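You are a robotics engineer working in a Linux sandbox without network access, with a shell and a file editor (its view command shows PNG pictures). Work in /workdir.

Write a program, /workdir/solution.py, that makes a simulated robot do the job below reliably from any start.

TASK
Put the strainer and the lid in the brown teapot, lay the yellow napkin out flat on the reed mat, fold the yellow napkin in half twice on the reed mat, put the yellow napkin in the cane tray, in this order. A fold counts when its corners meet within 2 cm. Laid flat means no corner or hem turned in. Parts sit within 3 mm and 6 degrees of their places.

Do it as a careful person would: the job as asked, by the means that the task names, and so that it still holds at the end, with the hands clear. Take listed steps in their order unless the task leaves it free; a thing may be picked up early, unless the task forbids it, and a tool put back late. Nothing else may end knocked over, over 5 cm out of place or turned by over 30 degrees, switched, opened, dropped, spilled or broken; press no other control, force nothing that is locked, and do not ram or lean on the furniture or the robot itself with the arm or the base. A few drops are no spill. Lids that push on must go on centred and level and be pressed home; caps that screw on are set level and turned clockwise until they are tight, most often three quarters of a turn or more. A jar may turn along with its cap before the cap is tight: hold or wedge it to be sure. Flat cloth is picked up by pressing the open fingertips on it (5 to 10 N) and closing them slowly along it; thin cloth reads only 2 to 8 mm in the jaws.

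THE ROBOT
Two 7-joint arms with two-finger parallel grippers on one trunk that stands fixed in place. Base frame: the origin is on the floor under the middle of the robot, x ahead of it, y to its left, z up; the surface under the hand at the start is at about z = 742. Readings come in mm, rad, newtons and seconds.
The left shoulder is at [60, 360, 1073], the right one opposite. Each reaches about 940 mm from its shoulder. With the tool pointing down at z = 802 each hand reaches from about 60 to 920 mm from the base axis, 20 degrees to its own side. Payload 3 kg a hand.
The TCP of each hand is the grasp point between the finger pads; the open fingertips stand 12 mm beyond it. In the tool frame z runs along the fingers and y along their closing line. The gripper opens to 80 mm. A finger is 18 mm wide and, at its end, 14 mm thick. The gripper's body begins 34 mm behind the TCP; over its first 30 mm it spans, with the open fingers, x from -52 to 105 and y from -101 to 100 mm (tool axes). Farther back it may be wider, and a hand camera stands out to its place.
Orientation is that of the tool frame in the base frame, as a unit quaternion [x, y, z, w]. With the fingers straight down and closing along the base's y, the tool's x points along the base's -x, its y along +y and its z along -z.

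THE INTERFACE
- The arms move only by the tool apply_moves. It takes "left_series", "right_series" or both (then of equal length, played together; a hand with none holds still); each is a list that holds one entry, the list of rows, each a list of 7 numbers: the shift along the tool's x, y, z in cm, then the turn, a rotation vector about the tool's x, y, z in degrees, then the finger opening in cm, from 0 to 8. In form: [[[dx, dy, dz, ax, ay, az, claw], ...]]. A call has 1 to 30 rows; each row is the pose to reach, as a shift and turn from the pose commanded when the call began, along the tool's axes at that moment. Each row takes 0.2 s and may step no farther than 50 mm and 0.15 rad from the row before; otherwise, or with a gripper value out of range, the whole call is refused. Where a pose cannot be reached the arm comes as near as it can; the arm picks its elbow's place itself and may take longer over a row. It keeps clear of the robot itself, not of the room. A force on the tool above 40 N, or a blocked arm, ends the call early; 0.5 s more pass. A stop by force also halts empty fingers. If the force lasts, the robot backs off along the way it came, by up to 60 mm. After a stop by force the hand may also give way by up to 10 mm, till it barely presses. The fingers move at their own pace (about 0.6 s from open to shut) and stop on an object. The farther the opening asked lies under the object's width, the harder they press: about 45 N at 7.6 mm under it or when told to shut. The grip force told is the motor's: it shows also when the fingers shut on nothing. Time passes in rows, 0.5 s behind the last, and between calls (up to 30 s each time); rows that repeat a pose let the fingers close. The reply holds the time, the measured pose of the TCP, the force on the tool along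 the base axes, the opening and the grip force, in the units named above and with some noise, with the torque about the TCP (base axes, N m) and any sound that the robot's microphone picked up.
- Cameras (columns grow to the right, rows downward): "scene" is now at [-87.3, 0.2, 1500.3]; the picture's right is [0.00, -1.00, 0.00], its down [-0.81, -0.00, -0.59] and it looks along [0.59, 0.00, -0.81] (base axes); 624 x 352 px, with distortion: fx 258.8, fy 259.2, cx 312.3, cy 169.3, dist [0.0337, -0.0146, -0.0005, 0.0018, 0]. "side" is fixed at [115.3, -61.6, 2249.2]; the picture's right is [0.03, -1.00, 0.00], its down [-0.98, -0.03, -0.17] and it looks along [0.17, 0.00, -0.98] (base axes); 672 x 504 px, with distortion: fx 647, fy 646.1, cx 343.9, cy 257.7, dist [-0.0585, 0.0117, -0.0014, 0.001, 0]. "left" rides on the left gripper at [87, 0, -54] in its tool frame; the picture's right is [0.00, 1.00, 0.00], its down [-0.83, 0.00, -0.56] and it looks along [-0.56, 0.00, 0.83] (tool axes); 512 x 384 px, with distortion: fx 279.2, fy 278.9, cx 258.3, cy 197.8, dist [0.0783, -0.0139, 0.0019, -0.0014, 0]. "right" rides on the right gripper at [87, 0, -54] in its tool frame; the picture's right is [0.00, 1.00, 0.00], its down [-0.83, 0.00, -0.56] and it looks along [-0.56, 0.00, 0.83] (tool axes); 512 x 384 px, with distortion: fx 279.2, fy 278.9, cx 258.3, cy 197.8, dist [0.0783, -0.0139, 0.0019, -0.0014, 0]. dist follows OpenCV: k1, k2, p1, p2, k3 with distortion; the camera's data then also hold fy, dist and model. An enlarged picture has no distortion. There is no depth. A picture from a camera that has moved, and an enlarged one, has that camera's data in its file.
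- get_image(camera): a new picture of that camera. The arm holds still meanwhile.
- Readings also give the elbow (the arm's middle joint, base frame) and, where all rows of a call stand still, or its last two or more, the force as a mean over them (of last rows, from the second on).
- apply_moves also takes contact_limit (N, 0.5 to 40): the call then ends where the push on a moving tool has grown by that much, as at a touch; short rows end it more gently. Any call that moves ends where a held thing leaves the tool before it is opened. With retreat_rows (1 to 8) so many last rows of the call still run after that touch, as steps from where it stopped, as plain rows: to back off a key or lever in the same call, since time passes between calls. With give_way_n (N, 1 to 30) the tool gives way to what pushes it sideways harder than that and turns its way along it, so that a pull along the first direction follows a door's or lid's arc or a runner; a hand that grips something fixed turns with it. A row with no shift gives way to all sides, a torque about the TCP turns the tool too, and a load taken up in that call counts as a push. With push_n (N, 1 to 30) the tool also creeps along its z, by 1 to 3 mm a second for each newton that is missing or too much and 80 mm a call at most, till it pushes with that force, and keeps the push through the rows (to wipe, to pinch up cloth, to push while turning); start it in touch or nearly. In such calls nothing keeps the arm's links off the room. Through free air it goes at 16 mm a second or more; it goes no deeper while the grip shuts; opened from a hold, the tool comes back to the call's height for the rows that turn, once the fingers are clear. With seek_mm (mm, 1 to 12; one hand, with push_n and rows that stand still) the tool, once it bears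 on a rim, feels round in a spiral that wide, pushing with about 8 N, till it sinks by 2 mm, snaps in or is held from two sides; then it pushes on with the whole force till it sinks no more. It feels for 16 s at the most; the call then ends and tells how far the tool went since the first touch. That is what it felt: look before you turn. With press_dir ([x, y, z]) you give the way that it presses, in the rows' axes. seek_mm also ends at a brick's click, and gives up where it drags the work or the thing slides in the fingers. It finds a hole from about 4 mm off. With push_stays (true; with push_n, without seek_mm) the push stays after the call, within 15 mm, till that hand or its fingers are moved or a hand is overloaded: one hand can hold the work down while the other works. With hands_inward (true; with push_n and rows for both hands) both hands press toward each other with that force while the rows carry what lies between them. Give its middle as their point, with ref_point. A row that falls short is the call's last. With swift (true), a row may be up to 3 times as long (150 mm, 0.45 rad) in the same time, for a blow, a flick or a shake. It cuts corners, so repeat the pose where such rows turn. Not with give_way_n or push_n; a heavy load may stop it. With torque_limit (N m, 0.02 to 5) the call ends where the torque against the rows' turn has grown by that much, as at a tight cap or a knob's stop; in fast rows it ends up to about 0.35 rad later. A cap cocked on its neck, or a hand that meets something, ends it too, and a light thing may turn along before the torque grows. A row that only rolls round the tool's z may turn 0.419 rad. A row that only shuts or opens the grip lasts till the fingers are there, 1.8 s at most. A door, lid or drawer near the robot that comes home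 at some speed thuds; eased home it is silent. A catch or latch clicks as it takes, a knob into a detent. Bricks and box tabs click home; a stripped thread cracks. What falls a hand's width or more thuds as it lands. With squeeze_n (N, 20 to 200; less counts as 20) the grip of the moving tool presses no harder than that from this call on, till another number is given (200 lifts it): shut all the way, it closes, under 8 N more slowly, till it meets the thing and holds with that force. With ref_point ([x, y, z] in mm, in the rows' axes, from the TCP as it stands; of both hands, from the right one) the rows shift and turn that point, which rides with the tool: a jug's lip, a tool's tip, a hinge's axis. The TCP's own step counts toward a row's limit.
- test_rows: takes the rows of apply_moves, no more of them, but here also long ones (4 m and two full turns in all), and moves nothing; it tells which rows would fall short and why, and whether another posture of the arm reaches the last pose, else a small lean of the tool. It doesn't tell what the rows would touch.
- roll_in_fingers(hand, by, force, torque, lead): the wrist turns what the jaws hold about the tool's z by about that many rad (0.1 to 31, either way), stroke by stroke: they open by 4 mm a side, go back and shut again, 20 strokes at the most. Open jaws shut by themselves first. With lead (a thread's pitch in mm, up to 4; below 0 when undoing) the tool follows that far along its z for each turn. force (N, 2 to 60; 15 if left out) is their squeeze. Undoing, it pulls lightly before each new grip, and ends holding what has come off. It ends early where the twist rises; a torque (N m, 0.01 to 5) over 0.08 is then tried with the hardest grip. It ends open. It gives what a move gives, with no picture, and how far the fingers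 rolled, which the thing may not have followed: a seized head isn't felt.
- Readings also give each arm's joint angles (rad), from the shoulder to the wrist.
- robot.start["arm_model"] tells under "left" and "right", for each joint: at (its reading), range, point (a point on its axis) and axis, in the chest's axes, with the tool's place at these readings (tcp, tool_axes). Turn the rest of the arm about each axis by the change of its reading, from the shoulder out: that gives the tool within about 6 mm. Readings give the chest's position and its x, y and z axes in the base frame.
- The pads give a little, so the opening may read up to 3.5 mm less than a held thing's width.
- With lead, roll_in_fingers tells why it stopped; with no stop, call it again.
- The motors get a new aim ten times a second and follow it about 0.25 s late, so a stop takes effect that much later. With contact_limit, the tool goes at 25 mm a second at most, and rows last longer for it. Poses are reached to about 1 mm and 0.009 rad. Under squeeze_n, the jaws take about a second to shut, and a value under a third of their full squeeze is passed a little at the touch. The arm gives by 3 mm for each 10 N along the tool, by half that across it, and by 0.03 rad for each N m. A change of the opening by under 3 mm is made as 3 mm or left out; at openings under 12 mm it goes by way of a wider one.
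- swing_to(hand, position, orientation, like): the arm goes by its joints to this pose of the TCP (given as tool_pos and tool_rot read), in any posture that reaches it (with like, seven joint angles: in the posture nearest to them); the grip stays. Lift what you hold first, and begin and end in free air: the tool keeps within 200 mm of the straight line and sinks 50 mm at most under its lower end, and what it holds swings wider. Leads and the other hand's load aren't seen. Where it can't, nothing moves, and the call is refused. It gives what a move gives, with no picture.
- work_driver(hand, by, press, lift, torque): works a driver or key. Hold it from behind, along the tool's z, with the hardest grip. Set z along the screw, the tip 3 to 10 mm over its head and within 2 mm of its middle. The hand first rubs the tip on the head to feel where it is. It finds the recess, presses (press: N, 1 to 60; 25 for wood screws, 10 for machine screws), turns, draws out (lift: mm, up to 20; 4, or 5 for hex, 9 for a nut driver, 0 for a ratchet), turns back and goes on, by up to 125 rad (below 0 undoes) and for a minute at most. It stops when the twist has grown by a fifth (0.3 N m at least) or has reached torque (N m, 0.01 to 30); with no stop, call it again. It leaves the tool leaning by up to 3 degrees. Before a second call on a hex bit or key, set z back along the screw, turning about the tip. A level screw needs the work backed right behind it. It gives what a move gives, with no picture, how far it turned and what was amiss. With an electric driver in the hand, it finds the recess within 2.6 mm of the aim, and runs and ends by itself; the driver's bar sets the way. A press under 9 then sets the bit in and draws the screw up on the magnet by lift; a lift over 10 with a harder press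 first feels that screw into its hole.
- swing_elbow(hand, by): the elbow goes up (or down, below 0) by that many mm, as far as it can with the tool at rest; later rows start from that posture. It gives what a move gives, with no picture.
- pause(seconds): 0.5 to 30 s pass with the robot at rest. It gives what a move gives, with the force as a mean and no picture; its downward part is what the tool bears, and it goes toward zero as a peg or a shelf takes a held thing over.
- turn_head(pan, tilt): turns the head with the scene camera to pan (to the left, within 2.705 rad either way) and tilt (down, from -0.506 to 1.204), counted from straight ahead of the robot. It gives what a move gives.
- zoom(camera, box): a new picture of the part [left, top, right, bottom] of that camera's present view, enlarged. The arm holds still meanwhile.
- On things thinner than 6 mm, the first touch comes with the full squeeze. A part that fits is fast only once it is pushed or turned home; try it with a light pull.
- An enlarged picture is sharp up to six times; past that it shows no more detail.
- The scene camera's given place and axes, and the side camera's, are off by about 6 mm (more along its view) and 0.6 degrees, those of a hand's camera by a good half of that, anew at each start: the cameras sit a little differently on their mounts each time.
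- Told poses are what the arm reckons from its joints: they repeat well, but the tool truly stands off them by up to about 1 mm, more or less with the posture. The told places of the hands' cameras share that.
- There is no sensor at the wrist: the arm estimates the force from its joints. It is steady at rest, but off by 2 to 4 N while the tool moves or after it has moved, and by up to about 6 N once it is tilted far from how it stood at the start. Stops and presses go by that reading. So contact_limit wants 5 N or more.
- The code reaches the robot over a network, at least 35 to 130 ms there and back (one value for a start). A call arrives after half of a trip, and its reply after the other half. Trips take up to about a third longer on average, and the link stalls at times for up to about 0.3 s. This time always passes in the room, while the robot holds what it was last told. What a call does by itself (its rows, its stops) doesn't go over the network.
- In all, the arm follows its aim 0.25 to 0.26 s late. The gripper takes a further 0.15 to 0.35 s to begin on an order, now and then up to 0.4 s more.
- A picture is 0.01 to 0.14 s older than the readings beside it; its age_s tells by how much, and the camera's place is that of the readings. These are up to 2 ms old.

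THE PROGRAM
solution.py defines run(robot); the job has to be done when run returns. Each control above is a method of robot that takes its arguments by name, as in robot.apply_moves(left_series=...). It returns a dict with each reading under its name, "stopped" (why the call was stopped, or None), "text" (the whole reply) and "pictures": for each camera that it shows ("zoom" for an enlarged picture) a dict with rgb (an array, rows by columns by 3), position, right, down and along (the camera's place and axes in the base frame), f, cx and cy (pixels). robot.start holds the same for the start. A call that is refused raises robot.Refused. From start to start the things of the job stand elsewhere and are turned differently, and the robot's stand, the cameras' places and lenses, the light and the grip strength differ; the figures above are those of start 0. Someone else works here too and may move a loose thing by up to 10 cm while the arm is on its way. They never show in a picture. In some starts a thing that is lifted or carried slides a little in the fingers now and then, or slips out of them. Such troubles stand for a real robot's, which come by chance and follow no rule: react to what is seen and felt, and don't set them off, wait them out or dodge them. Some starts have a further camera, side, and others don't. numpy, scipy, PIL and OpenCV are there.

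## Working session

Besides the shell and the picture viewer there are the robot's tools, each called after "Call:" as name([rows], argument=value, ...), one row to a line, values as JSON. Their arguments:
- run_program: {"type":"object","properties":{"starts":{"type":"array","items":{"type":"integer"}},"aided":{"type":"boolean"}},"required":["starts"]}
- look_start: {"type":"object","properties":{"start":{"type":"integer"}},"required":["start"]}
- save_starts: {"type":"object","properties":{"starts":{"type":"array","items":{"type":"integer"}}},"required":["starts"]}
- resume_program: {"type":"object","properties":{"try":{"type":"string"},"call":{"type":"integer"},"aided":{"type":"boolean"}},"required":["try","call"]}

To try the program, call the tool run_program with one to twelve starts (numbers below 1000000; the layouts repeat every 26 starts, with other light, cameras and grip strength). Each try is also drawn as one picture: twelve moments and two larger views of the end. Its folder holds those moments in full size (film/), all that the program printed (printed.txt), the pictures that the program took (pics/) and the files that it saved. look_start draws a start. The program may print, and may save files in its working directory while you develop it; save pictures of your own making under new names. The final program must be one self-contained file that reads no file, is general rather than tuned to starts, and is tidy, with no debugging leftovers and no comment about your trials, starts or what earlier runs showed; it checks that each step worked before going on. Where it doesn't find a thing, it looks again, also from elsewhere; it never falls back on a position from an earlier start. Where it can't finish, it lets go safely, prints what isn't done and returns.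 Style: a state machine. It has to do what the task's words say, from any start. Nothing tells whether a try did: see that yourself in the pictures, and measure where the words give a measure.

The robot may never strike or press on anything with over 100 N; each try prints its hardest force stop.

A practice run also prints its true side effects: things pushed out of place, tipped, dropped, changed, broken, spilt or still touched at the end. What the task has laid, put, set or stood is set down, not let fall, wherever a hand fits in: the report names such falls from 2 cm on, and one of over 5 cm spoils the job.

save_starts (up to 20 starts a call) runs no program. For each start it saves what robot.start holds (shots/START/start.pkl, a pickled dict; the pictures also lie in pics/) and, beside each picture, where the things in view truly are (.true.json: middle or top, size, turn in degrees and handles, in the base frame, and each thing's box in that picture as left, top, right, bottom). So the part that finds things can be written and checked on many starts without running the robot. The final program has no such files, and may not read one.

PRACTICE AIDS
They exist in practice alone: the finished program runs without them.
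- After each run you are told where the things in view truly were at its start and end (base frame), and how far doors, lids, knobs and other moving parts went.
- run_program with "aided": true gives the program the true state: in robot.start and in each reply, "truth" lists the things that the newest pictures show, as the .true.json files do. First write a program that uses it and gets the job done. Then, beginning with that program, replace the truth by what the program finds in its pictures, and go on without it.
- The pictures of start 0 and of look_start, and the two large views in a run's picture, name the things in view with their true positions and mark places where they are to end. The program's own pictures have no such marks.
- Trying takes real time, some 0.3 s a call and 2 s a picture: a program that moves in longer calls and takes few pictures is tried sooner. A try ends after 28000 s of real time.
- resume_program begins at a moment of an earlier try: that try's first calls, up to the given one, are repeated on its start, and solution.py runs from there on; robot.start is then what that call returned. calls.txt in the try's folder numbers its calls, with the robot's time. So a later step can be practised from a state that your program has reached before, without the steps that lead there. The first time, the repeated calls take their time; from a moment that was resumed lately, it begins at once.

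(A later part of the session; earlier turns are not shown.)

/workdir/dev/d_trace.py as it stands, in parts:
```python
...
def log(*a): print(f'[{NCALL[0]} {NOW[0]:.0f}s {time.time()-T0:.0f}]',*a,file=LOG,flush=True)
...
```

```bash
cd /workdir; python3 tools/layers.py 080,081,082; grep -n "ARCS\|PAST" dev_bak_0940/p_fold.py dev_bak_1015/p_fold.py; python3 tools/spread.py '080*,081*,082*' fold_again | sort -k7 -n
```

```text
165 | done v (3,1,-15) u (-1,9,7) z (4,13,17) | scoo v (3,1,-15) u (-1,9,6) z (4,13,17) | stow v (3,-7,-13) u (2,6,-9) z (4,13,17) base moved (7) jaw 43.2 43.2 head 34
165 | done v (3,1,-15) u (-1,9,7) z (4,13,17) | scoo v (3,0,-15) u (-1,9,4) z (5,15,17) | stow v (-13,-22,-33) u (3,14,10) z (5,14,15) base moved (20) jaw 4.0 24.0 head 34
165 | done v (5,8,1) u (2,6,11) z (1,0,14) | scoo v (6,11,3) u (2,6,10) z (0,-2,14) | stow v (4,6,-6) u (1,3,12) z (0,0,14) base moved (10) jaw 2.8 23.6 head 34
167 | done v (-6,-9,-11) u (4,7,7) z (-2,2,11) | scoo v (-6,-7,-10) u (4,7,6) z (-2,2,10) | stow v (-15,-14,-16) u (6,10,7) z (-9,-5,3) base moved (9) jaw 2.8 23.6 head 35
169 | done v (-3,-7,-11) u (-7,1,-1) z (0,11,12) | scoo v (-2,-7,-13) u (-6,3,-0) z (0,11,12) | stow v (-4,-17,-26) u (-5,3,1) z (1,14,14) base moved (19) jaw 2.7 23.7 head 34
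170 | done v (1,15,8) u (7,4,3) z (2,12,12) | scoo v (1,16,7) u (7,4,2) z (2,12,12) | stow v (0,10,-2) u (8,6,6) z (2,14,12) base moved (15) jaw 2.7 23.8 head 35
171 | done v (1,-5,-14) u (-3,2,4) z (2,12,14) | scoo v (1,-5,-14) u (-3,2,3) z (2,12,13) | stow v (-7,-13,-24) u (-4,4,7) z (3,13,13) base moved (13) jaw 2.6 23.8 head -34
172 | done v (5,2,-15) u (-4,0,2) z (3,10,14) | scoo v (5,4,-14) u (-4,0,2) z (3,10,14) | stow v (5,-1,-17) u (-4,3,3) z (3,8,11) base moved (21) jaw 7.8 23.8 head 35
173 | done v (1,-4,-7) u (-7,4,-1) z (5,6,12) | scoo v (2,-5,-6) u (-7,5,-2) z (4,5,11) | stow v (-1,-11,-14) u (-6,8,1) z (6,5,12) base moved (8) jaw 2.4 23.6 head 34
175 | done v (1,4,-1) u (-3,6,4) z (5,3,11) | scoo v (1,4,-4) u (-3,7,3) z (5,3,10) | stow v (0,2,-14) u (-2,6,5) z (7,6,11) base moved (10) jaw 2.6 23.6 head 33
176 | done v (2,6,1) u (-7,2,-3) z (0,9,11) | scoo v (5,7,3) u (-7,2,-4) z (1,10,12) | stow v (8,3,5) u (0,7,0) z (1,10,12) base moved (11) jaw 43.4 43.4 head 35
176 | done v (2,6,1) u (-7,2,-3) z (0,9,11) | scoo v (5,3,-6) u (-7,-0,-4) z (1,10,12) | stow v (-3,-6,-15) u (-2,4,1) z (0,7,8) base moved (27) jaw 3.6 23.8 head 35
179 | done v (10,27,15) u (16,22,8) z (1,9,14) | scoo v (10,27,11) u (16,22,7) z (1,7,14) | stow v (1,-1,-17) u (17,22,7) z (2,11,15) base moved (16) jaw 5.8 24.1 head 33
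181 | done v (5,25,25) u (-5,11,4) z (0,7,17) | scoo v (4,24,22) u (-6,8,2) z (0,8,18) | stow v (4,34,28) u (-7,-5,-6) z (0,8,11) base moved (17) jaw 4.3 24.0 head 32
208 | done v (-1,-1,-12) u (-1,7,2) z (2,-2,3) | scoo v (-0,-1,-13) u (-1,7,3) z (2,-2,3) | stow v (-4,-8,-23) u (-1,8,7) z (6,0,5) base moved (16) jaw 3.7 23.5 head -34
210 | done v (-2,10,2) u (1,3,-3) z (0,10,9) | scoo v (-1,12,3) u (0,2,-3) z (0,9,10) | stow v (-4,-5,-15) u (2,3,-1) z (1,13,12) base moved (12) jaw 4.9 23.8 head 33
212 | done v (0,9,-3) u (10,8,2) z (0,3,14) | scoo v (2,9,-0) u (12,10,4) z (-1,4,13) | stow v (-1,2,-7) u (14,12,7) z (0,4,13) base moved (9) jaw 3.9 23.7 head 34
213 | done v (2,10,8) u (4,2,-1) z (1,3,4) | scoo v (1,11,8) u (3,2,-2) z (2,3,4) | stow v (-3,3,-8) u (4,2,2) z (3,6,4) base moved (7) jaw 2.6 23.6 head -34
216 | done v (5,8,8) u (-0,7,4) z (0,15,16) | scoo v (5,6,4) u (-0,7,4) z (0,16,16) | stow v (3,4,-3) u (0,4,3) z (0,17,16) base moved (16) jaw 3.6 23.6 head 35
218 | done v (-1,12,9) u (2,3,-5) z (4,14,12) | scoo v (-0,11,6) u (2,4,-2) z (4,17,10) | stow v (3,11,4) u (0,-1,-5) z (5,18,10) base moved (10) jaw 2.6 23.7 head 34
224 | done v (-1,19,12) u (4,3,9) z (1,3,5) | scoo v (7,27,23) u (1,2,6) z (0,0,3) | stow v (3,21,7) u (-1,-2,8) z (1,3,7) base moved (4) jaw 9.9 23.9 head 35
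dev_bak_0940/p_fold.py:11:PAST = (5.0, 5.0)         # mm that the edge is taken past the far end, since the flap draws back
dev_bak_0940/p_fold.py:96:        far = Pair(far.middle + PAST[folds] * forward, far.angle, near.span, tilts, 2.2)
dev_bak_1015/p_fold.py:11:PAST = (5.0, 12.0)        # mm that the edge is taken past the far end, since the flap draws back
dev_bak_1015/p_fold.py:105:        far = Pair(far.middle + PAST[folds] * forward, far.angle, near.span, tilts, 2.2)
080_176 again plain 0.115 0.111 est 3 true2 9 true3 13 top-nearest 2 box [150. 153.]
080_175 again plain 0.104 0.106 est 4 true2 10 true3 12 top-nearest 2 box [154. 157.]
082_213 again plain 0.122 0.122 est 6 true2 10 true3 10 top-nearest 3 box [150. 154.]
082_216 again plain 0.106 0.102 est 6 true2 10 true3 18 top-nearest 7 box [154. 156.]
080_165 again plain 0.116 0.113 est 7 true2 11 true3 18 top-nearest 5 box [151. 154.]
082_228 again plain 0.091 0.129 est 7 true2 86 true3 86 top-nearest 8 box [147. 156.]
081_181 again plain 0.078 0.094 est 8 true2 27 true3 30 top-nearest 0 box [155. 166.]
081_188 again plain 0.008 0.006 est 8 true2 208 true3 208 top-nearest 6 box [164. 165.]
081_186 again plain 0.075 0.003 est 9 true2 51 true3 54 top-nearest 3 box [137. 154.]
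082_218 again plain 0.113 0.110 est 9 true2 13 true3 19 top-nearest 2 box [153. 155.]
081_178 again plain 0.002 0.004 est 10 true2 179 true3 179 top-nearest 3 box [152. 153.]
080_169 again plain 0.115 0.109 est 11 true2 11 true3 16 top-nearest 2 box [150. 152.]
080_170 again plain 0.106 0.104 est 11 true2 16 true3 20 top-nearest 1 box [154. 155.]
080_173 again plain 0.113 0.110 est 11 true2 13 true3 14 top-nearest 3 box [151. 153.]
082_212 again plain 0.115 0.113 est 11 true2 13 true3 17 top-nearest 2 box [154. 154.]
082_227 again plain 0.104 0.111 est 11 true2 27 true3 27 top-nearest 2 box [154. 162.]
080_171 again plain 0.097 0.097 est 12 true2 17 true3 21 top-nearest 7 box [154. 155.]
081_179 again plain 0.113 0.107 est 13 true2 35 true3 36 top-nearest 5 box [161. 164.]
082_208 again plain 0.108 0.108 est 13 true2 13 true3 13 top-nearest 2 box [151. 158.]
082_224 again plain 0.129 0.125 est 13 true2 20 true3 20 top-nearest 7 box [154. 158.]
082_209 again plain 0.104 0.103 est 15 true2 27 true3 27 top-nearest 3 box [157. 163.]
080_165 again plain 0.115 0.119 est 17 true2 20 true3 24 top-nearest 3 box [154. 157.]
080_167 again plain 0.101 0.099 est 17 true2 13 true3 17 top-nearest 4 box [156. 157.]
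080_172 again plain 0.114 0.103 est 18 true2 21 true3 23 top-nearest 4 box [153. 155.]
082_210 again plain 0.111 0.105 est 19 true2 12 true3 16 top-nearest 2 box [151. 159.]
080_166 again plain 0.115 0.112 est 22 true2 16 true3 16 top-nearest 2 box [154. 156.]
080_168 again plain 0.114 0.111 est 23 true2 26 true3 27 top-nearest 2 box [153. 158.]
080_166 again plain 0.125 0.125 est 27 true2 15 true3 19 top-nearest 8 box [152. 155.]
081_180 again plain 0.105 0.116 est 27 true2 40 true3 40 top-nearest 9 box [159. 163.]
081_187 again plain 0.101 0.092 est 28 true2 31 true3 32 top-nearest 5 box [155. 163.]
```

```bash
cd /workdir; grep -n "ARC" dev_bak_0940/p_fold.py dev_bak_1015/p_fold.py dev_bak_0800/p_fold.py; python3 tools/f2.py 079,080,081,082; cat dev/x_arc.py
```

```text
dev_bak_0940/p_fold.py:6:ARC = ((0.3, 0.45), (0.65, 0.8), (1.0, 1.0), (1.35, 0.78), (1.65, 0.5), (1.88, 0.2))
dev_bak_0940/p_fold.py:98:        over = [self.pair_stop(blend(first, last, way / 2), rise * dist(first.middle, last.middle) / 2, step=22) for way, rise in ARC]
dev_bak_1015/p_fold.py:6:ARC = ((0.3, 0.45), (0.65, 0.8), (1.0, 1.0), (1.35, 0.78), (1.65, 0.5), (1.88, 0.2))
dev_bak_1015/p_fold.py:107:        over = [self.pair_stop(blend(first, last, way / 2), rise * dist(first.middle, last.middle) / 2, step=22) for way, rise in ARC]
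dev_bak_0800/p_fold.py:7:ARC = ((0.3, 0.45), (0.65, 0.8), (1.0, 1.0), (1.35, 0.78), (1.65, 0.5), (1.88, 0.2))
dev_bak_0800/p_fold.py:40:        over += [self.pair_stop(blend(near, far, way / 2), rise * flap, step=22) for way, rise in ARC]
080_165 R o (  3,  3) L (299) qn (  0,  9) qf ( -0, -2) | arc7 base (  3) v (  1,-38,-37) tip ( -2, -1) z ( -7,-13) | open base (  2) v (  3,-13,-28) | done base (  1) v (  3,  1,-15)
080_165 R o (  3,  2) L (293) qn (  5,  0) qf ( -3, -1) | arc7 base ( -2) v (  2,-23,-31) tip (  9,  1) z ( 21, -4) | open base ( -1) v (  4,  7,-14) | done base ( -3) v (  5,  8,  1)
080_166 R o (  3,  3) L (299) qn (  1,  1) qf ( -1, -7) | arc7 base (  1) v ( -1,-33,-33) tip ( -1, -1) z (  8, -2) | open base (  3) v (  1,  3,-10) | done base (  1) v (  1,  9, -7)
080_166 R o (  7,  3) L (300) qn (  3,  3) qf ( -1,-10) | arc7 base (  6) v ( -7,-38,-39) tip ( -1, -2) z ( -2,  4) | open base ( 13) v ( -3,-21,-19) | done base ( 10) v ( -2,-12,-12)
080_167 R o (  8,  3) L (303) qn ( -3,  3) qf ( -4,-11) | arc7 base (  6) v ( -5,-38,-38) tip ( -1, -1) z ( -2, -0) | open base (  9) v ( -7,-28,-24) | done base (  8) v ( -6, -9,-11)
080_168 L o (  3,  2) L (291) qn ( -6, 10) qf ( -3, -5) | arc7 base ( -3) v (  4,-33,-31) tip ( -0,  1) z (-12,-13) | open base ( -8) v (  4, -7,-20) | done base (-10) v (  4, 26, 11)
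080_169 R o (  2,  3) L (299) qn (  4,  1) qf ( -1, -5) | arc7 base (  4) v ( -6,-38,-37) tip ( -1, -0) z ( -9,-13) | open base ( -0) v ( -3,-18,-22) | done base ( -1) v ( -3, -7,-11)
080_170 R o (  2,  3) L (296) qn (  0, -2) qf ( -3, -2) | arc7 base ( -1) v ( -0,-28,-28) tip ( -1, -0) z ( -6,-13) | open base ( -2) v (  1,  2, -3) | done base ( -6) v (  1, 15,  8)
080_171 L o (  3,  2) L (294) qn (  0, -1) qf ( -2, -3) | arc7 base ( 10) v ( -0,-43,-43) tip ( -1, -1) z ( -7, -9) | open base (  7) v (  1,-16,-29) | done base (  7) v (  1, -5,-14)
080_172 R o (  2,  2) L (290) qn ( -5,  3) qf ( -3, -6) | arc7 base ( 14) v ( -0,-64,-50) tip (-15, -0) z ( 18,-12) | open base ( 12) v (  4, -4,-34) | done base (  9) v (  5,  2,-15)
080_173 R o (  2,  2) L (299) qn (  2, -1) qf ( -2,  1) | arc7 base (  3) v (  1,-36,-36) tip ( -1, -0) z (  8, -5) | open base (  2) v (  2, -5,-16) | done base (  0) v (  1, -4, -7)
080_175 R o (  2,  2) L (303) qn (  6,  3) qf ( -2, -2) | arc7 base (  5) v ( -2,-36,-35) tip ( -1, -1) z ( 14, -4) | open base (  5) v ( -1,  3,-13) | done base (  3) v (  1,  4, -1)
080_176 R o (  2,  2) L (292) qn ( -1, -2) qf ( -4, -2) | arc7 base ( -2) v (  3,-31,-32) tip (  0, -0) z ( -1, -6) | open base ( -5) v (  3, -9,-15) | done base ( -7) v (  2,  6,  1)
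081_178 R o (  2,  2) L (298) qn (  1,  4) qf ( -3, -7) | arc7 base (  4) v (-11,-31,-113) tip ( -2,-84) z (-13, -7) | open base (  4) v (-11,-22,-109) | done base (  2) v ( -5, -4,-102)
081_179 R o (  3,  3) L (300) qn (  1,  5) qf ( -7, -2) | arc7 base ( -3) v (  8,-13,-12) tip ( -1,  0) z ( -2,-12) | open base ( -3) v ( 10, 22, -1) | done base ( -6) v ( 10, 27, 15)
081_180 R o (  3,  2) L (297) qn (  0,  3) qf (  7, -2) | arc7 base (  2) v ( -6,-30,-29) tip ( -1,  0) z ( -2, -7) | open base ( -1) v ( -6,  1, -6) | done base ( -5) v ( -5, 12, -5)
081_181 R o (  2,  3) L (297) qn (  1, -1) qf ( -6, -4) | arc7 base (  7) v (  3,-18,-18) tip (  0, -0) z ( -1,-13) | open base (  5) v (  4, 18,-19) | done base (  3) v (  5, 25, 25)
081_185 R o (  2,  3) L (301) qn (  0,  1) qf (  3, -3) | arc7 base (  7) v ( -2,-27,-26) tip ( -2, -0) z ( -2,-11) | open base (  3) v ( -3, 12,-12) | done base (  1) v ( -3, 15,  7)
081_187 L o (  2,  2) L (300) qn (  2,  2) qf (  1, -3) | arc7 base (  0) v ( -1,-26,-26) tip (  0,  0) z (  0,-12) | open base (  1) v (  0,  9,-16) | done base ( -2) v ( -1, 15,-12)
081_188 R o (  2,  2) L (299) qn (  2,  6) qf ( -6, -1) | arc7 base ( -2) v (  5,-19,-114) tip ( -1,-95) z (-11,-14) | open base ( -1) v (  5,-19,-112) | done base ( -3) v (  6, 21,-110)
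082_208 L o (  2,  3) L (297) qn (  3, -1) qf ( -0,  0) | arc7 base ( -2) v ( -4,-29,-29) tip ( -1,  0) z (  5,-12) | open base ( -5) v ( -0,  0,-16) | done base ( -8) v ( -1, -1,-12)
082_209 L o (  2,  3) L (300) qn (  9,  1) qf (  1, -2) | arc7 base (  2) v (  1,-37,-36) tip ( -3, -1) z ( 13,  6) | open base (  9) v (  2, 20,  1) | done base (  8) v (  2, 26, 16)
082_210 R o (  3,  3) L (298) qn (  1,  2) qf ( -3, -7) | arc7 base ( -3) v ( -2,-27,-27) tip ( -0, -0) z ( -2, -8) | open base ( -3) v ( -1,  8, -8) | done base ( -5) v ( -2, 10,  2)
082_212 R o (  3,  2) L (293) qn (  0,  3) qf ( -3, -2) | arc7 base (  2) v (  2,-26,-25) tip ( -1,  1) z ( 10,-13) | open base (  3) v (  2,  9,-13) | done base (  0) v (  0,  9, -3)
082_213 L o (  2,  4) L (299) qn (  6,  1) qf ( -3, -2) | arc7 base ( -2) v (  0,-27,-26) tip ( -1,  0) z (  8,  6) | open base ( -1) v (  2, 10,  7) | done base ( -1) v (  2, 10,  8)
082_216 R o (  3,  3) L (295) qn (  2, -2) qf ( -2,  1) | arc7 base ( -2) v (  4,-29,-29) tip ( -1, -1) z ( -3, -6) | open base ( -1) v (  5, -8, -8) | done base ( -4) v (  5,  8,  8)
082_218 R o (  2,  3) L (298) qn (  0, -2) qf ( -3, -4) | arc7 base (  4) v ( -3,-33,-34) tip (  1, -0) z (-14,-15) | open base (  4) v ( -1, -3,  0) | done base (  2) v ( -1, 12,  9)
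082_224 R o (  2,  2) L (296) qn (  1,  0) qf ( -2, -3) | arc7 base ( -3) v ( -1,-21,-22) tip ( -0, -1) z ( 10,  2) | open base (  2) v ( -1, 19,  7) | done base ( -1) v ( -1, 19, 12)
082_227 R o (  3,  3) L (297) qn ( -1,  4) qf ( -3,  0) | arc7 base ( -1) v (  2,-29,-31) tip ( -0, -1) z (  8,  4) | open base ( -1) v (  3, 24,-29) | done base ( -3) v (  2, 27, 20)
HOOK['again']=True
UPW=((0.3,0.45),(0.65,0.8),(1.0,1.0))
ARCS=dict(A=ARC,B=UPW+((1.4,.88),(1.72,.6),(1.92,.26)),C=UPW+((1.42,.91),(1.75,.66),(1.95,.3)),
 D=((.3,.5),(.65,.9),(1.05,1.15),(1.45,.95),(1.75,.6),(1.92,.26)),F=((.3,.5),(.65,.9),(1.1,1.15),(1.45,.8),(1.7,.48),(1.88,.2)))
def _labfold(s,quad):
    global ARC
    log('   QUAD',json.dumps(np.round(quad,1).tolist())); stage('start')
    s.count("folding the napkin", 30)
    ARC=ARCS['D']; tilt=next((t for t in (0,3,6) if s.can_fold(s.plan_fold(quad,t))),None)
    if tilt is None: return s.turn_strip if s.creases else s.draw_near
    plan=s.plan_fold(quad,tilt); d=-plan.near.outward
    if s.take_edge(plan.near,HANDS):
        stage('grip'); C0=C4(); far=sorted(np.argsort(C0[:,:2]@d)[2:],key=lambda k:C0[k,:2]@across(d))
        names=list(np.random.default_rng(START+len(s.creases)).permutation(list(ARCS)))[:5 if s.creases else 3]
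        if s.tries['trial%d'%len(s.creases)]: names=[]
        s.tries['trial%d'%len(s.creases)]+=1
        for k,name in enumerate(names+['B']):
            B=C4(); q=quad+(B-C0)[far,:2].mean(0); ARC=ARCS[name]; plan=s.plan_fold(q,tilt)
            ok=s.arms.move(s.joined(plan.over),rest=1); E=C4()
            log('   TRIAL',len(s.creases),k,name,ok,json.dumps([((E-B)[far,:2]@d).round(1).tolist(),((E-B)[far,:2]@across(d)).round(1).tolist(),((B-C0)[far,:2]@d).round(1).tolist()]),[s.arms.opening(h) for h in HANDS])
            if not ok or k==len(names): break
            ARC=((0.06,0.2),)+UPW+ARCS['A'][3:]
            if not s.arms.move(s.joined(s.plan_fold(q,tilt).over[-2::-1])): ok=False; break
        if ok:
            stage('arc7'); s.lay_edge(plan.far,HANDS)
            s.napkin_at,s.deeper=(q.sum(0)+2*q[1:3].sum(0))/8,min(s.deeper,0); s.creases.append(plan.near.outward)
        s.put_down(HANDS)
    ARC=ARCS['B']
    r=s.check_fold if s.creases else s.spread
    stage('done'); log('   fold',r.__name__,s.napkin_at,s.creases); return r
FoldStates.fold=_labfold
```

```bash
cd /workdir; cat > tools/f4.py <<'E'
import sys,glob,re,json,numpy as np
def i(v): return '('+','.join(f'{x:3.0f}' for x in v)+')'
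for run in sys.argv[1].split(','):
  for f in sorted(glob.glob(f'/workdir/runs/{run}*/log.txt')):
    st={}; kind=None; sc=''
    for l in open(f):
        if 'STATE fold_' in l: kind=l.split()[-1]; st={} if kind=='fold_again' else st
        if ' QUAD ' in l: Q=np.array(json.loads(l.split('QUAD')[1]))
        if ' SCOOP ' in l: sc=l.split('SCOOP')[1].strip()
        if ' STAGE ' in l:
            m=re.search(r'STAGE (\S+) (.*)',l); S={k:np.array(v) for k,v in json.loads(m[2]).items()}
            if kind=='fold_once':
                if m[1]=='start': near=np.argsort(S['C'][:,0])[:2]
                continue
            st[m[1]]=S
            if m[1]!='done' or 'open' not in st or 'grip' not in st: continue
            d=Q[1:3].mean(0)-Q[[0,3]].mean(0); L=np.linalg.norm(d); d/=L; C0=st['start']['C']; o=np.argsort(C0[:,:2]@d); src,dst=o[:2],o[2:]
            s=np.array([-d[1],d[0]]); sg=np.sign(s@(C0[:,:2].mean(0)-Q.mean(0))); s*=sg; h='L' if sg>0 else 'R'
            order=[*sorted(dst,key=lambda k:k in near),*sorted(src,key=lambda k:k not in near)]
            G=st['grip']; A=st['arc7']; D=st['done']['C'][order]
            print(f.split('runs/')[1][:3]+'_'+f.split('start')[1].split('/')[0],h,'o',G['o'],'L0',i((C0[order[:2]][::-1]-C0[order[2:]])[:,:2]@d),'far@grip',i((G['C']-C0)[order[:2],:2]@d),'tip@grip',i((G['C'][order[2:],:2]-G[h][:2])@d),'z',i(G['C'][order[2:],2]-G[h][2]),'far@arc',i((A['C']-C0)[order[:2],:2]@d),'unroll',i((D[2:,:2]-A[h][:2])@d),'v',i((D[2:,:2]-D[0,:2])@d),sc[sc.index('{'):] if sc else '')
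E
python3 tools/f4.py 080,081,082
```

```text
080_165 R o [3.2 3.2] L0 (288,282) far@grip ( -0, -0) tip@grip (  1,  1) z ( -7,-13) far@arc (  3,  6) unroll ( 34, 18) v (  1,-15) 
080_165 R o [3.2 2.4] L0 (286,288) far@grip ( -4, -6) tip@grip (  9,  1) z ( 21, -4) far@arc ( -2, -3) unroll ( 39, 32) v (  8,  1) 
080_166 R o [2.7 2.7] L0 (286,290) far@grip ( -4, -5) tip@grip ( -2, -1) z (  8, -2) far@arc (  1,  5) unroll ( 42, 26) v (  9, -7) 
080_166 R o [7.1 3.1] L0 (282,291) far@grip ( -3, -3) tip@grip ( -1, -1) z ( -1,  5) far@arc (  6,  8) unroll ( 28, 28) v (-12,-12) 
080_167 R o [8.4 3.4] L0 (288,290) far@grip ( -2, -2) tip@grip ( -0, -1) z ( -3, -1) far@arc (  6,  8) unroll ( 30, 27) v ( -9,-11) 
080_168 L o [2.6 1.7] L0 (283,269) far@grip ( -8, -7) tip@grip (  1,  0) z (-12,-12) far@arc ( -3,  2) unroll ( 52, 37) v ( 26, 11) 
080_169 R o [2.1 3.3] L0 (286,293) far@grip ( -3, -3) tip@grip ( -0,  1) z (-10,-14) far@arc (  4,  3) unroll ( 25, 20) v ( -7,-11) 
080_170 R o [2.3 2.7] L0 (290,290) far@grip ( -3, -4) tip@grip ( -0, -0) z ( -6,-13) far@arc ( -1, -3) unroll ( 37, 30) v ( 15,  8) 
080_171 L o [3. 2.] L0 (284,285) far@grip (  3,  2) tip@grip ( -1,  0) z ( -6, -9) far@arc ( 10, 10) unroll ( 34, 24) v ( -5,-14) 
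080_172 R o [1.5 2.5] L0 (280,275) far@grip ( -4, -4) tip@grip (-15,  1) z ( 19,-12) far@arc ( 14, 16) unroll ( 47, 30) v (  2,-15) 
080_173 R o [2.4 2.4] L0 (290,289) far@grip ( -2, -2) tip@grip (  1, -1) z (  8, -5) far@arc (  3,  1) unroll ( 28, 25) v ( -4, -7) 
080_175 R o [2.2 2.4] L0 (289,292) far@grip ( -4, -5) tip@grip ( -0, -1) z ( 14, -4) far@arc (  5,  2) unroll ( 37, 31) v (  4, -1) 
080_176 R o [2.2 2.5] L0 (291,289) far@grip ( -5, -5) tip@grip ( -0, -0) z ( -2, -6) far@arc ( -2, -1) unroll ( 32, 27) v (  6,  1) 
081_178 R o [2.2 1.9] L0 (286,285) far@grip (  2,  2) tip@grip ( -1,-28) z (-12,-23) far@arc (  4, -3) unroll ( 23,-75) v ( -4,-102) 
081_179 R o [2.6 2.7] L0 (293,284) far@grip ( -3, -2) tip@grip ( -0, -0) z ( -2,-13) far@arc ( -3,  0) unroll ( 36, 24) v ( 27, 15) 
081_180 R o [2.8 2.3] L0 (287,294) far@grip ( -3, -3) tip@grip (  1, -1) z ( -2, -7) far@arc (  2,  6) unroll ( 34, 17) v ( 12, -5) 
081_181 R o [2.4 2.7] L0 (290,290) far@grip ( -4, -4) tip@grip ( -0,  0) z ( -2,-14) far@arc (  7,  9) unroll ( 39, 38) v ( 25, 25) 
081_185 R o [2.1 3. ] L0 (288,295) far@grip ( -1, -1) tip@grip (  0, -1) z ( -2,-12) far@arc (  7, 11) unroll ( 34, 26) v ( 15,  7) 
081_187 L o [2.2 2.5] L0 (289,293) far@grip ( -1, -1) tip@grip (  1,  0) z ( -1,-13) far@arc (  0,  3) unroll ( 40, 12) v ( 15,-12) 
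081_188 R o [2.  2.3] L0 (290,281) far@grip ( -3, -4) tip@grip ( -0,-40) z (-11,-34) far@arc ( -2, -2) unroll ( 39,-93) v ( 21,-110) 
082_208 L o [2.3 2.8] L0 (284,287) far@grip ( -3, -5) tip@grip (  1,  0) z (  6,-12) far@arc ( -2, -7) unroll ( 22, 10) v ( -1,-12) {}
082_209 L o [2.5 2.9] L0 (283,294) far@grip ( -3, -1) tip@grip ( -2,  0) z ( 13,  6) far@arc (  2,  7) unroll ( 66, 55) v ( 26, 16) {}
082_210 R o [2.8 2.8] L0 (286,289) far@grip ( -3, -3) tip@grip ( -0, -0) z ( -2, -8) far@arc ( -3, -1) unroll ( 35, 26) v ( 10,  2) {}
082_212 R o [2.6 2.1] L0 (287,283) far@grip ( -1, -2) tip@grip ( -0,  0) z ( 11,-12) far@arc (  2,  3) unroll ( 33, 22) v (  9, -3) {'rolled up': 1}
082_213 L o [2.2 3.5] L0 (287,290) far@grip ( -3, -3) tip@grip (  1,  0) z (  8,  6) far@arc ( -2, -3) unroll ( 36, 35) v ( 10,  8) {}
082_216 R o [2.6 3.2] L0 (289,290) far@grip ( -2, -2) tip@grip ( -1,  0) z ( -3, -6) far@arc ( -2, -1) unroll ( 34, 34) v (  8,  8) {}
082_218 R o [2.2 2.6] L0 (289,292) far@grip ( -1, -1) tip@grip (  1, -0) z (-15,-15) far@arc (  4,  3) unroll ( 44, 41) v ( 12,  9) {}
082_224 R o [1.9 2.3] L0 (290,291) far@grip ( -4, -4) tip@grip (  0, -0) z (  9,  1) far@arc ( -3, -3) unroll ( 43, 36) v ( 19, 12) {'rolled up': 1}
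082_227 R o [2.7 2.7] L0 (291,283) far@grip ( -2, -2) tip@grip ( -1,  0) z (  8,  4) far@arc ( -1, -1) unroll ( 54, 47) v ( 27, 20) {}
```

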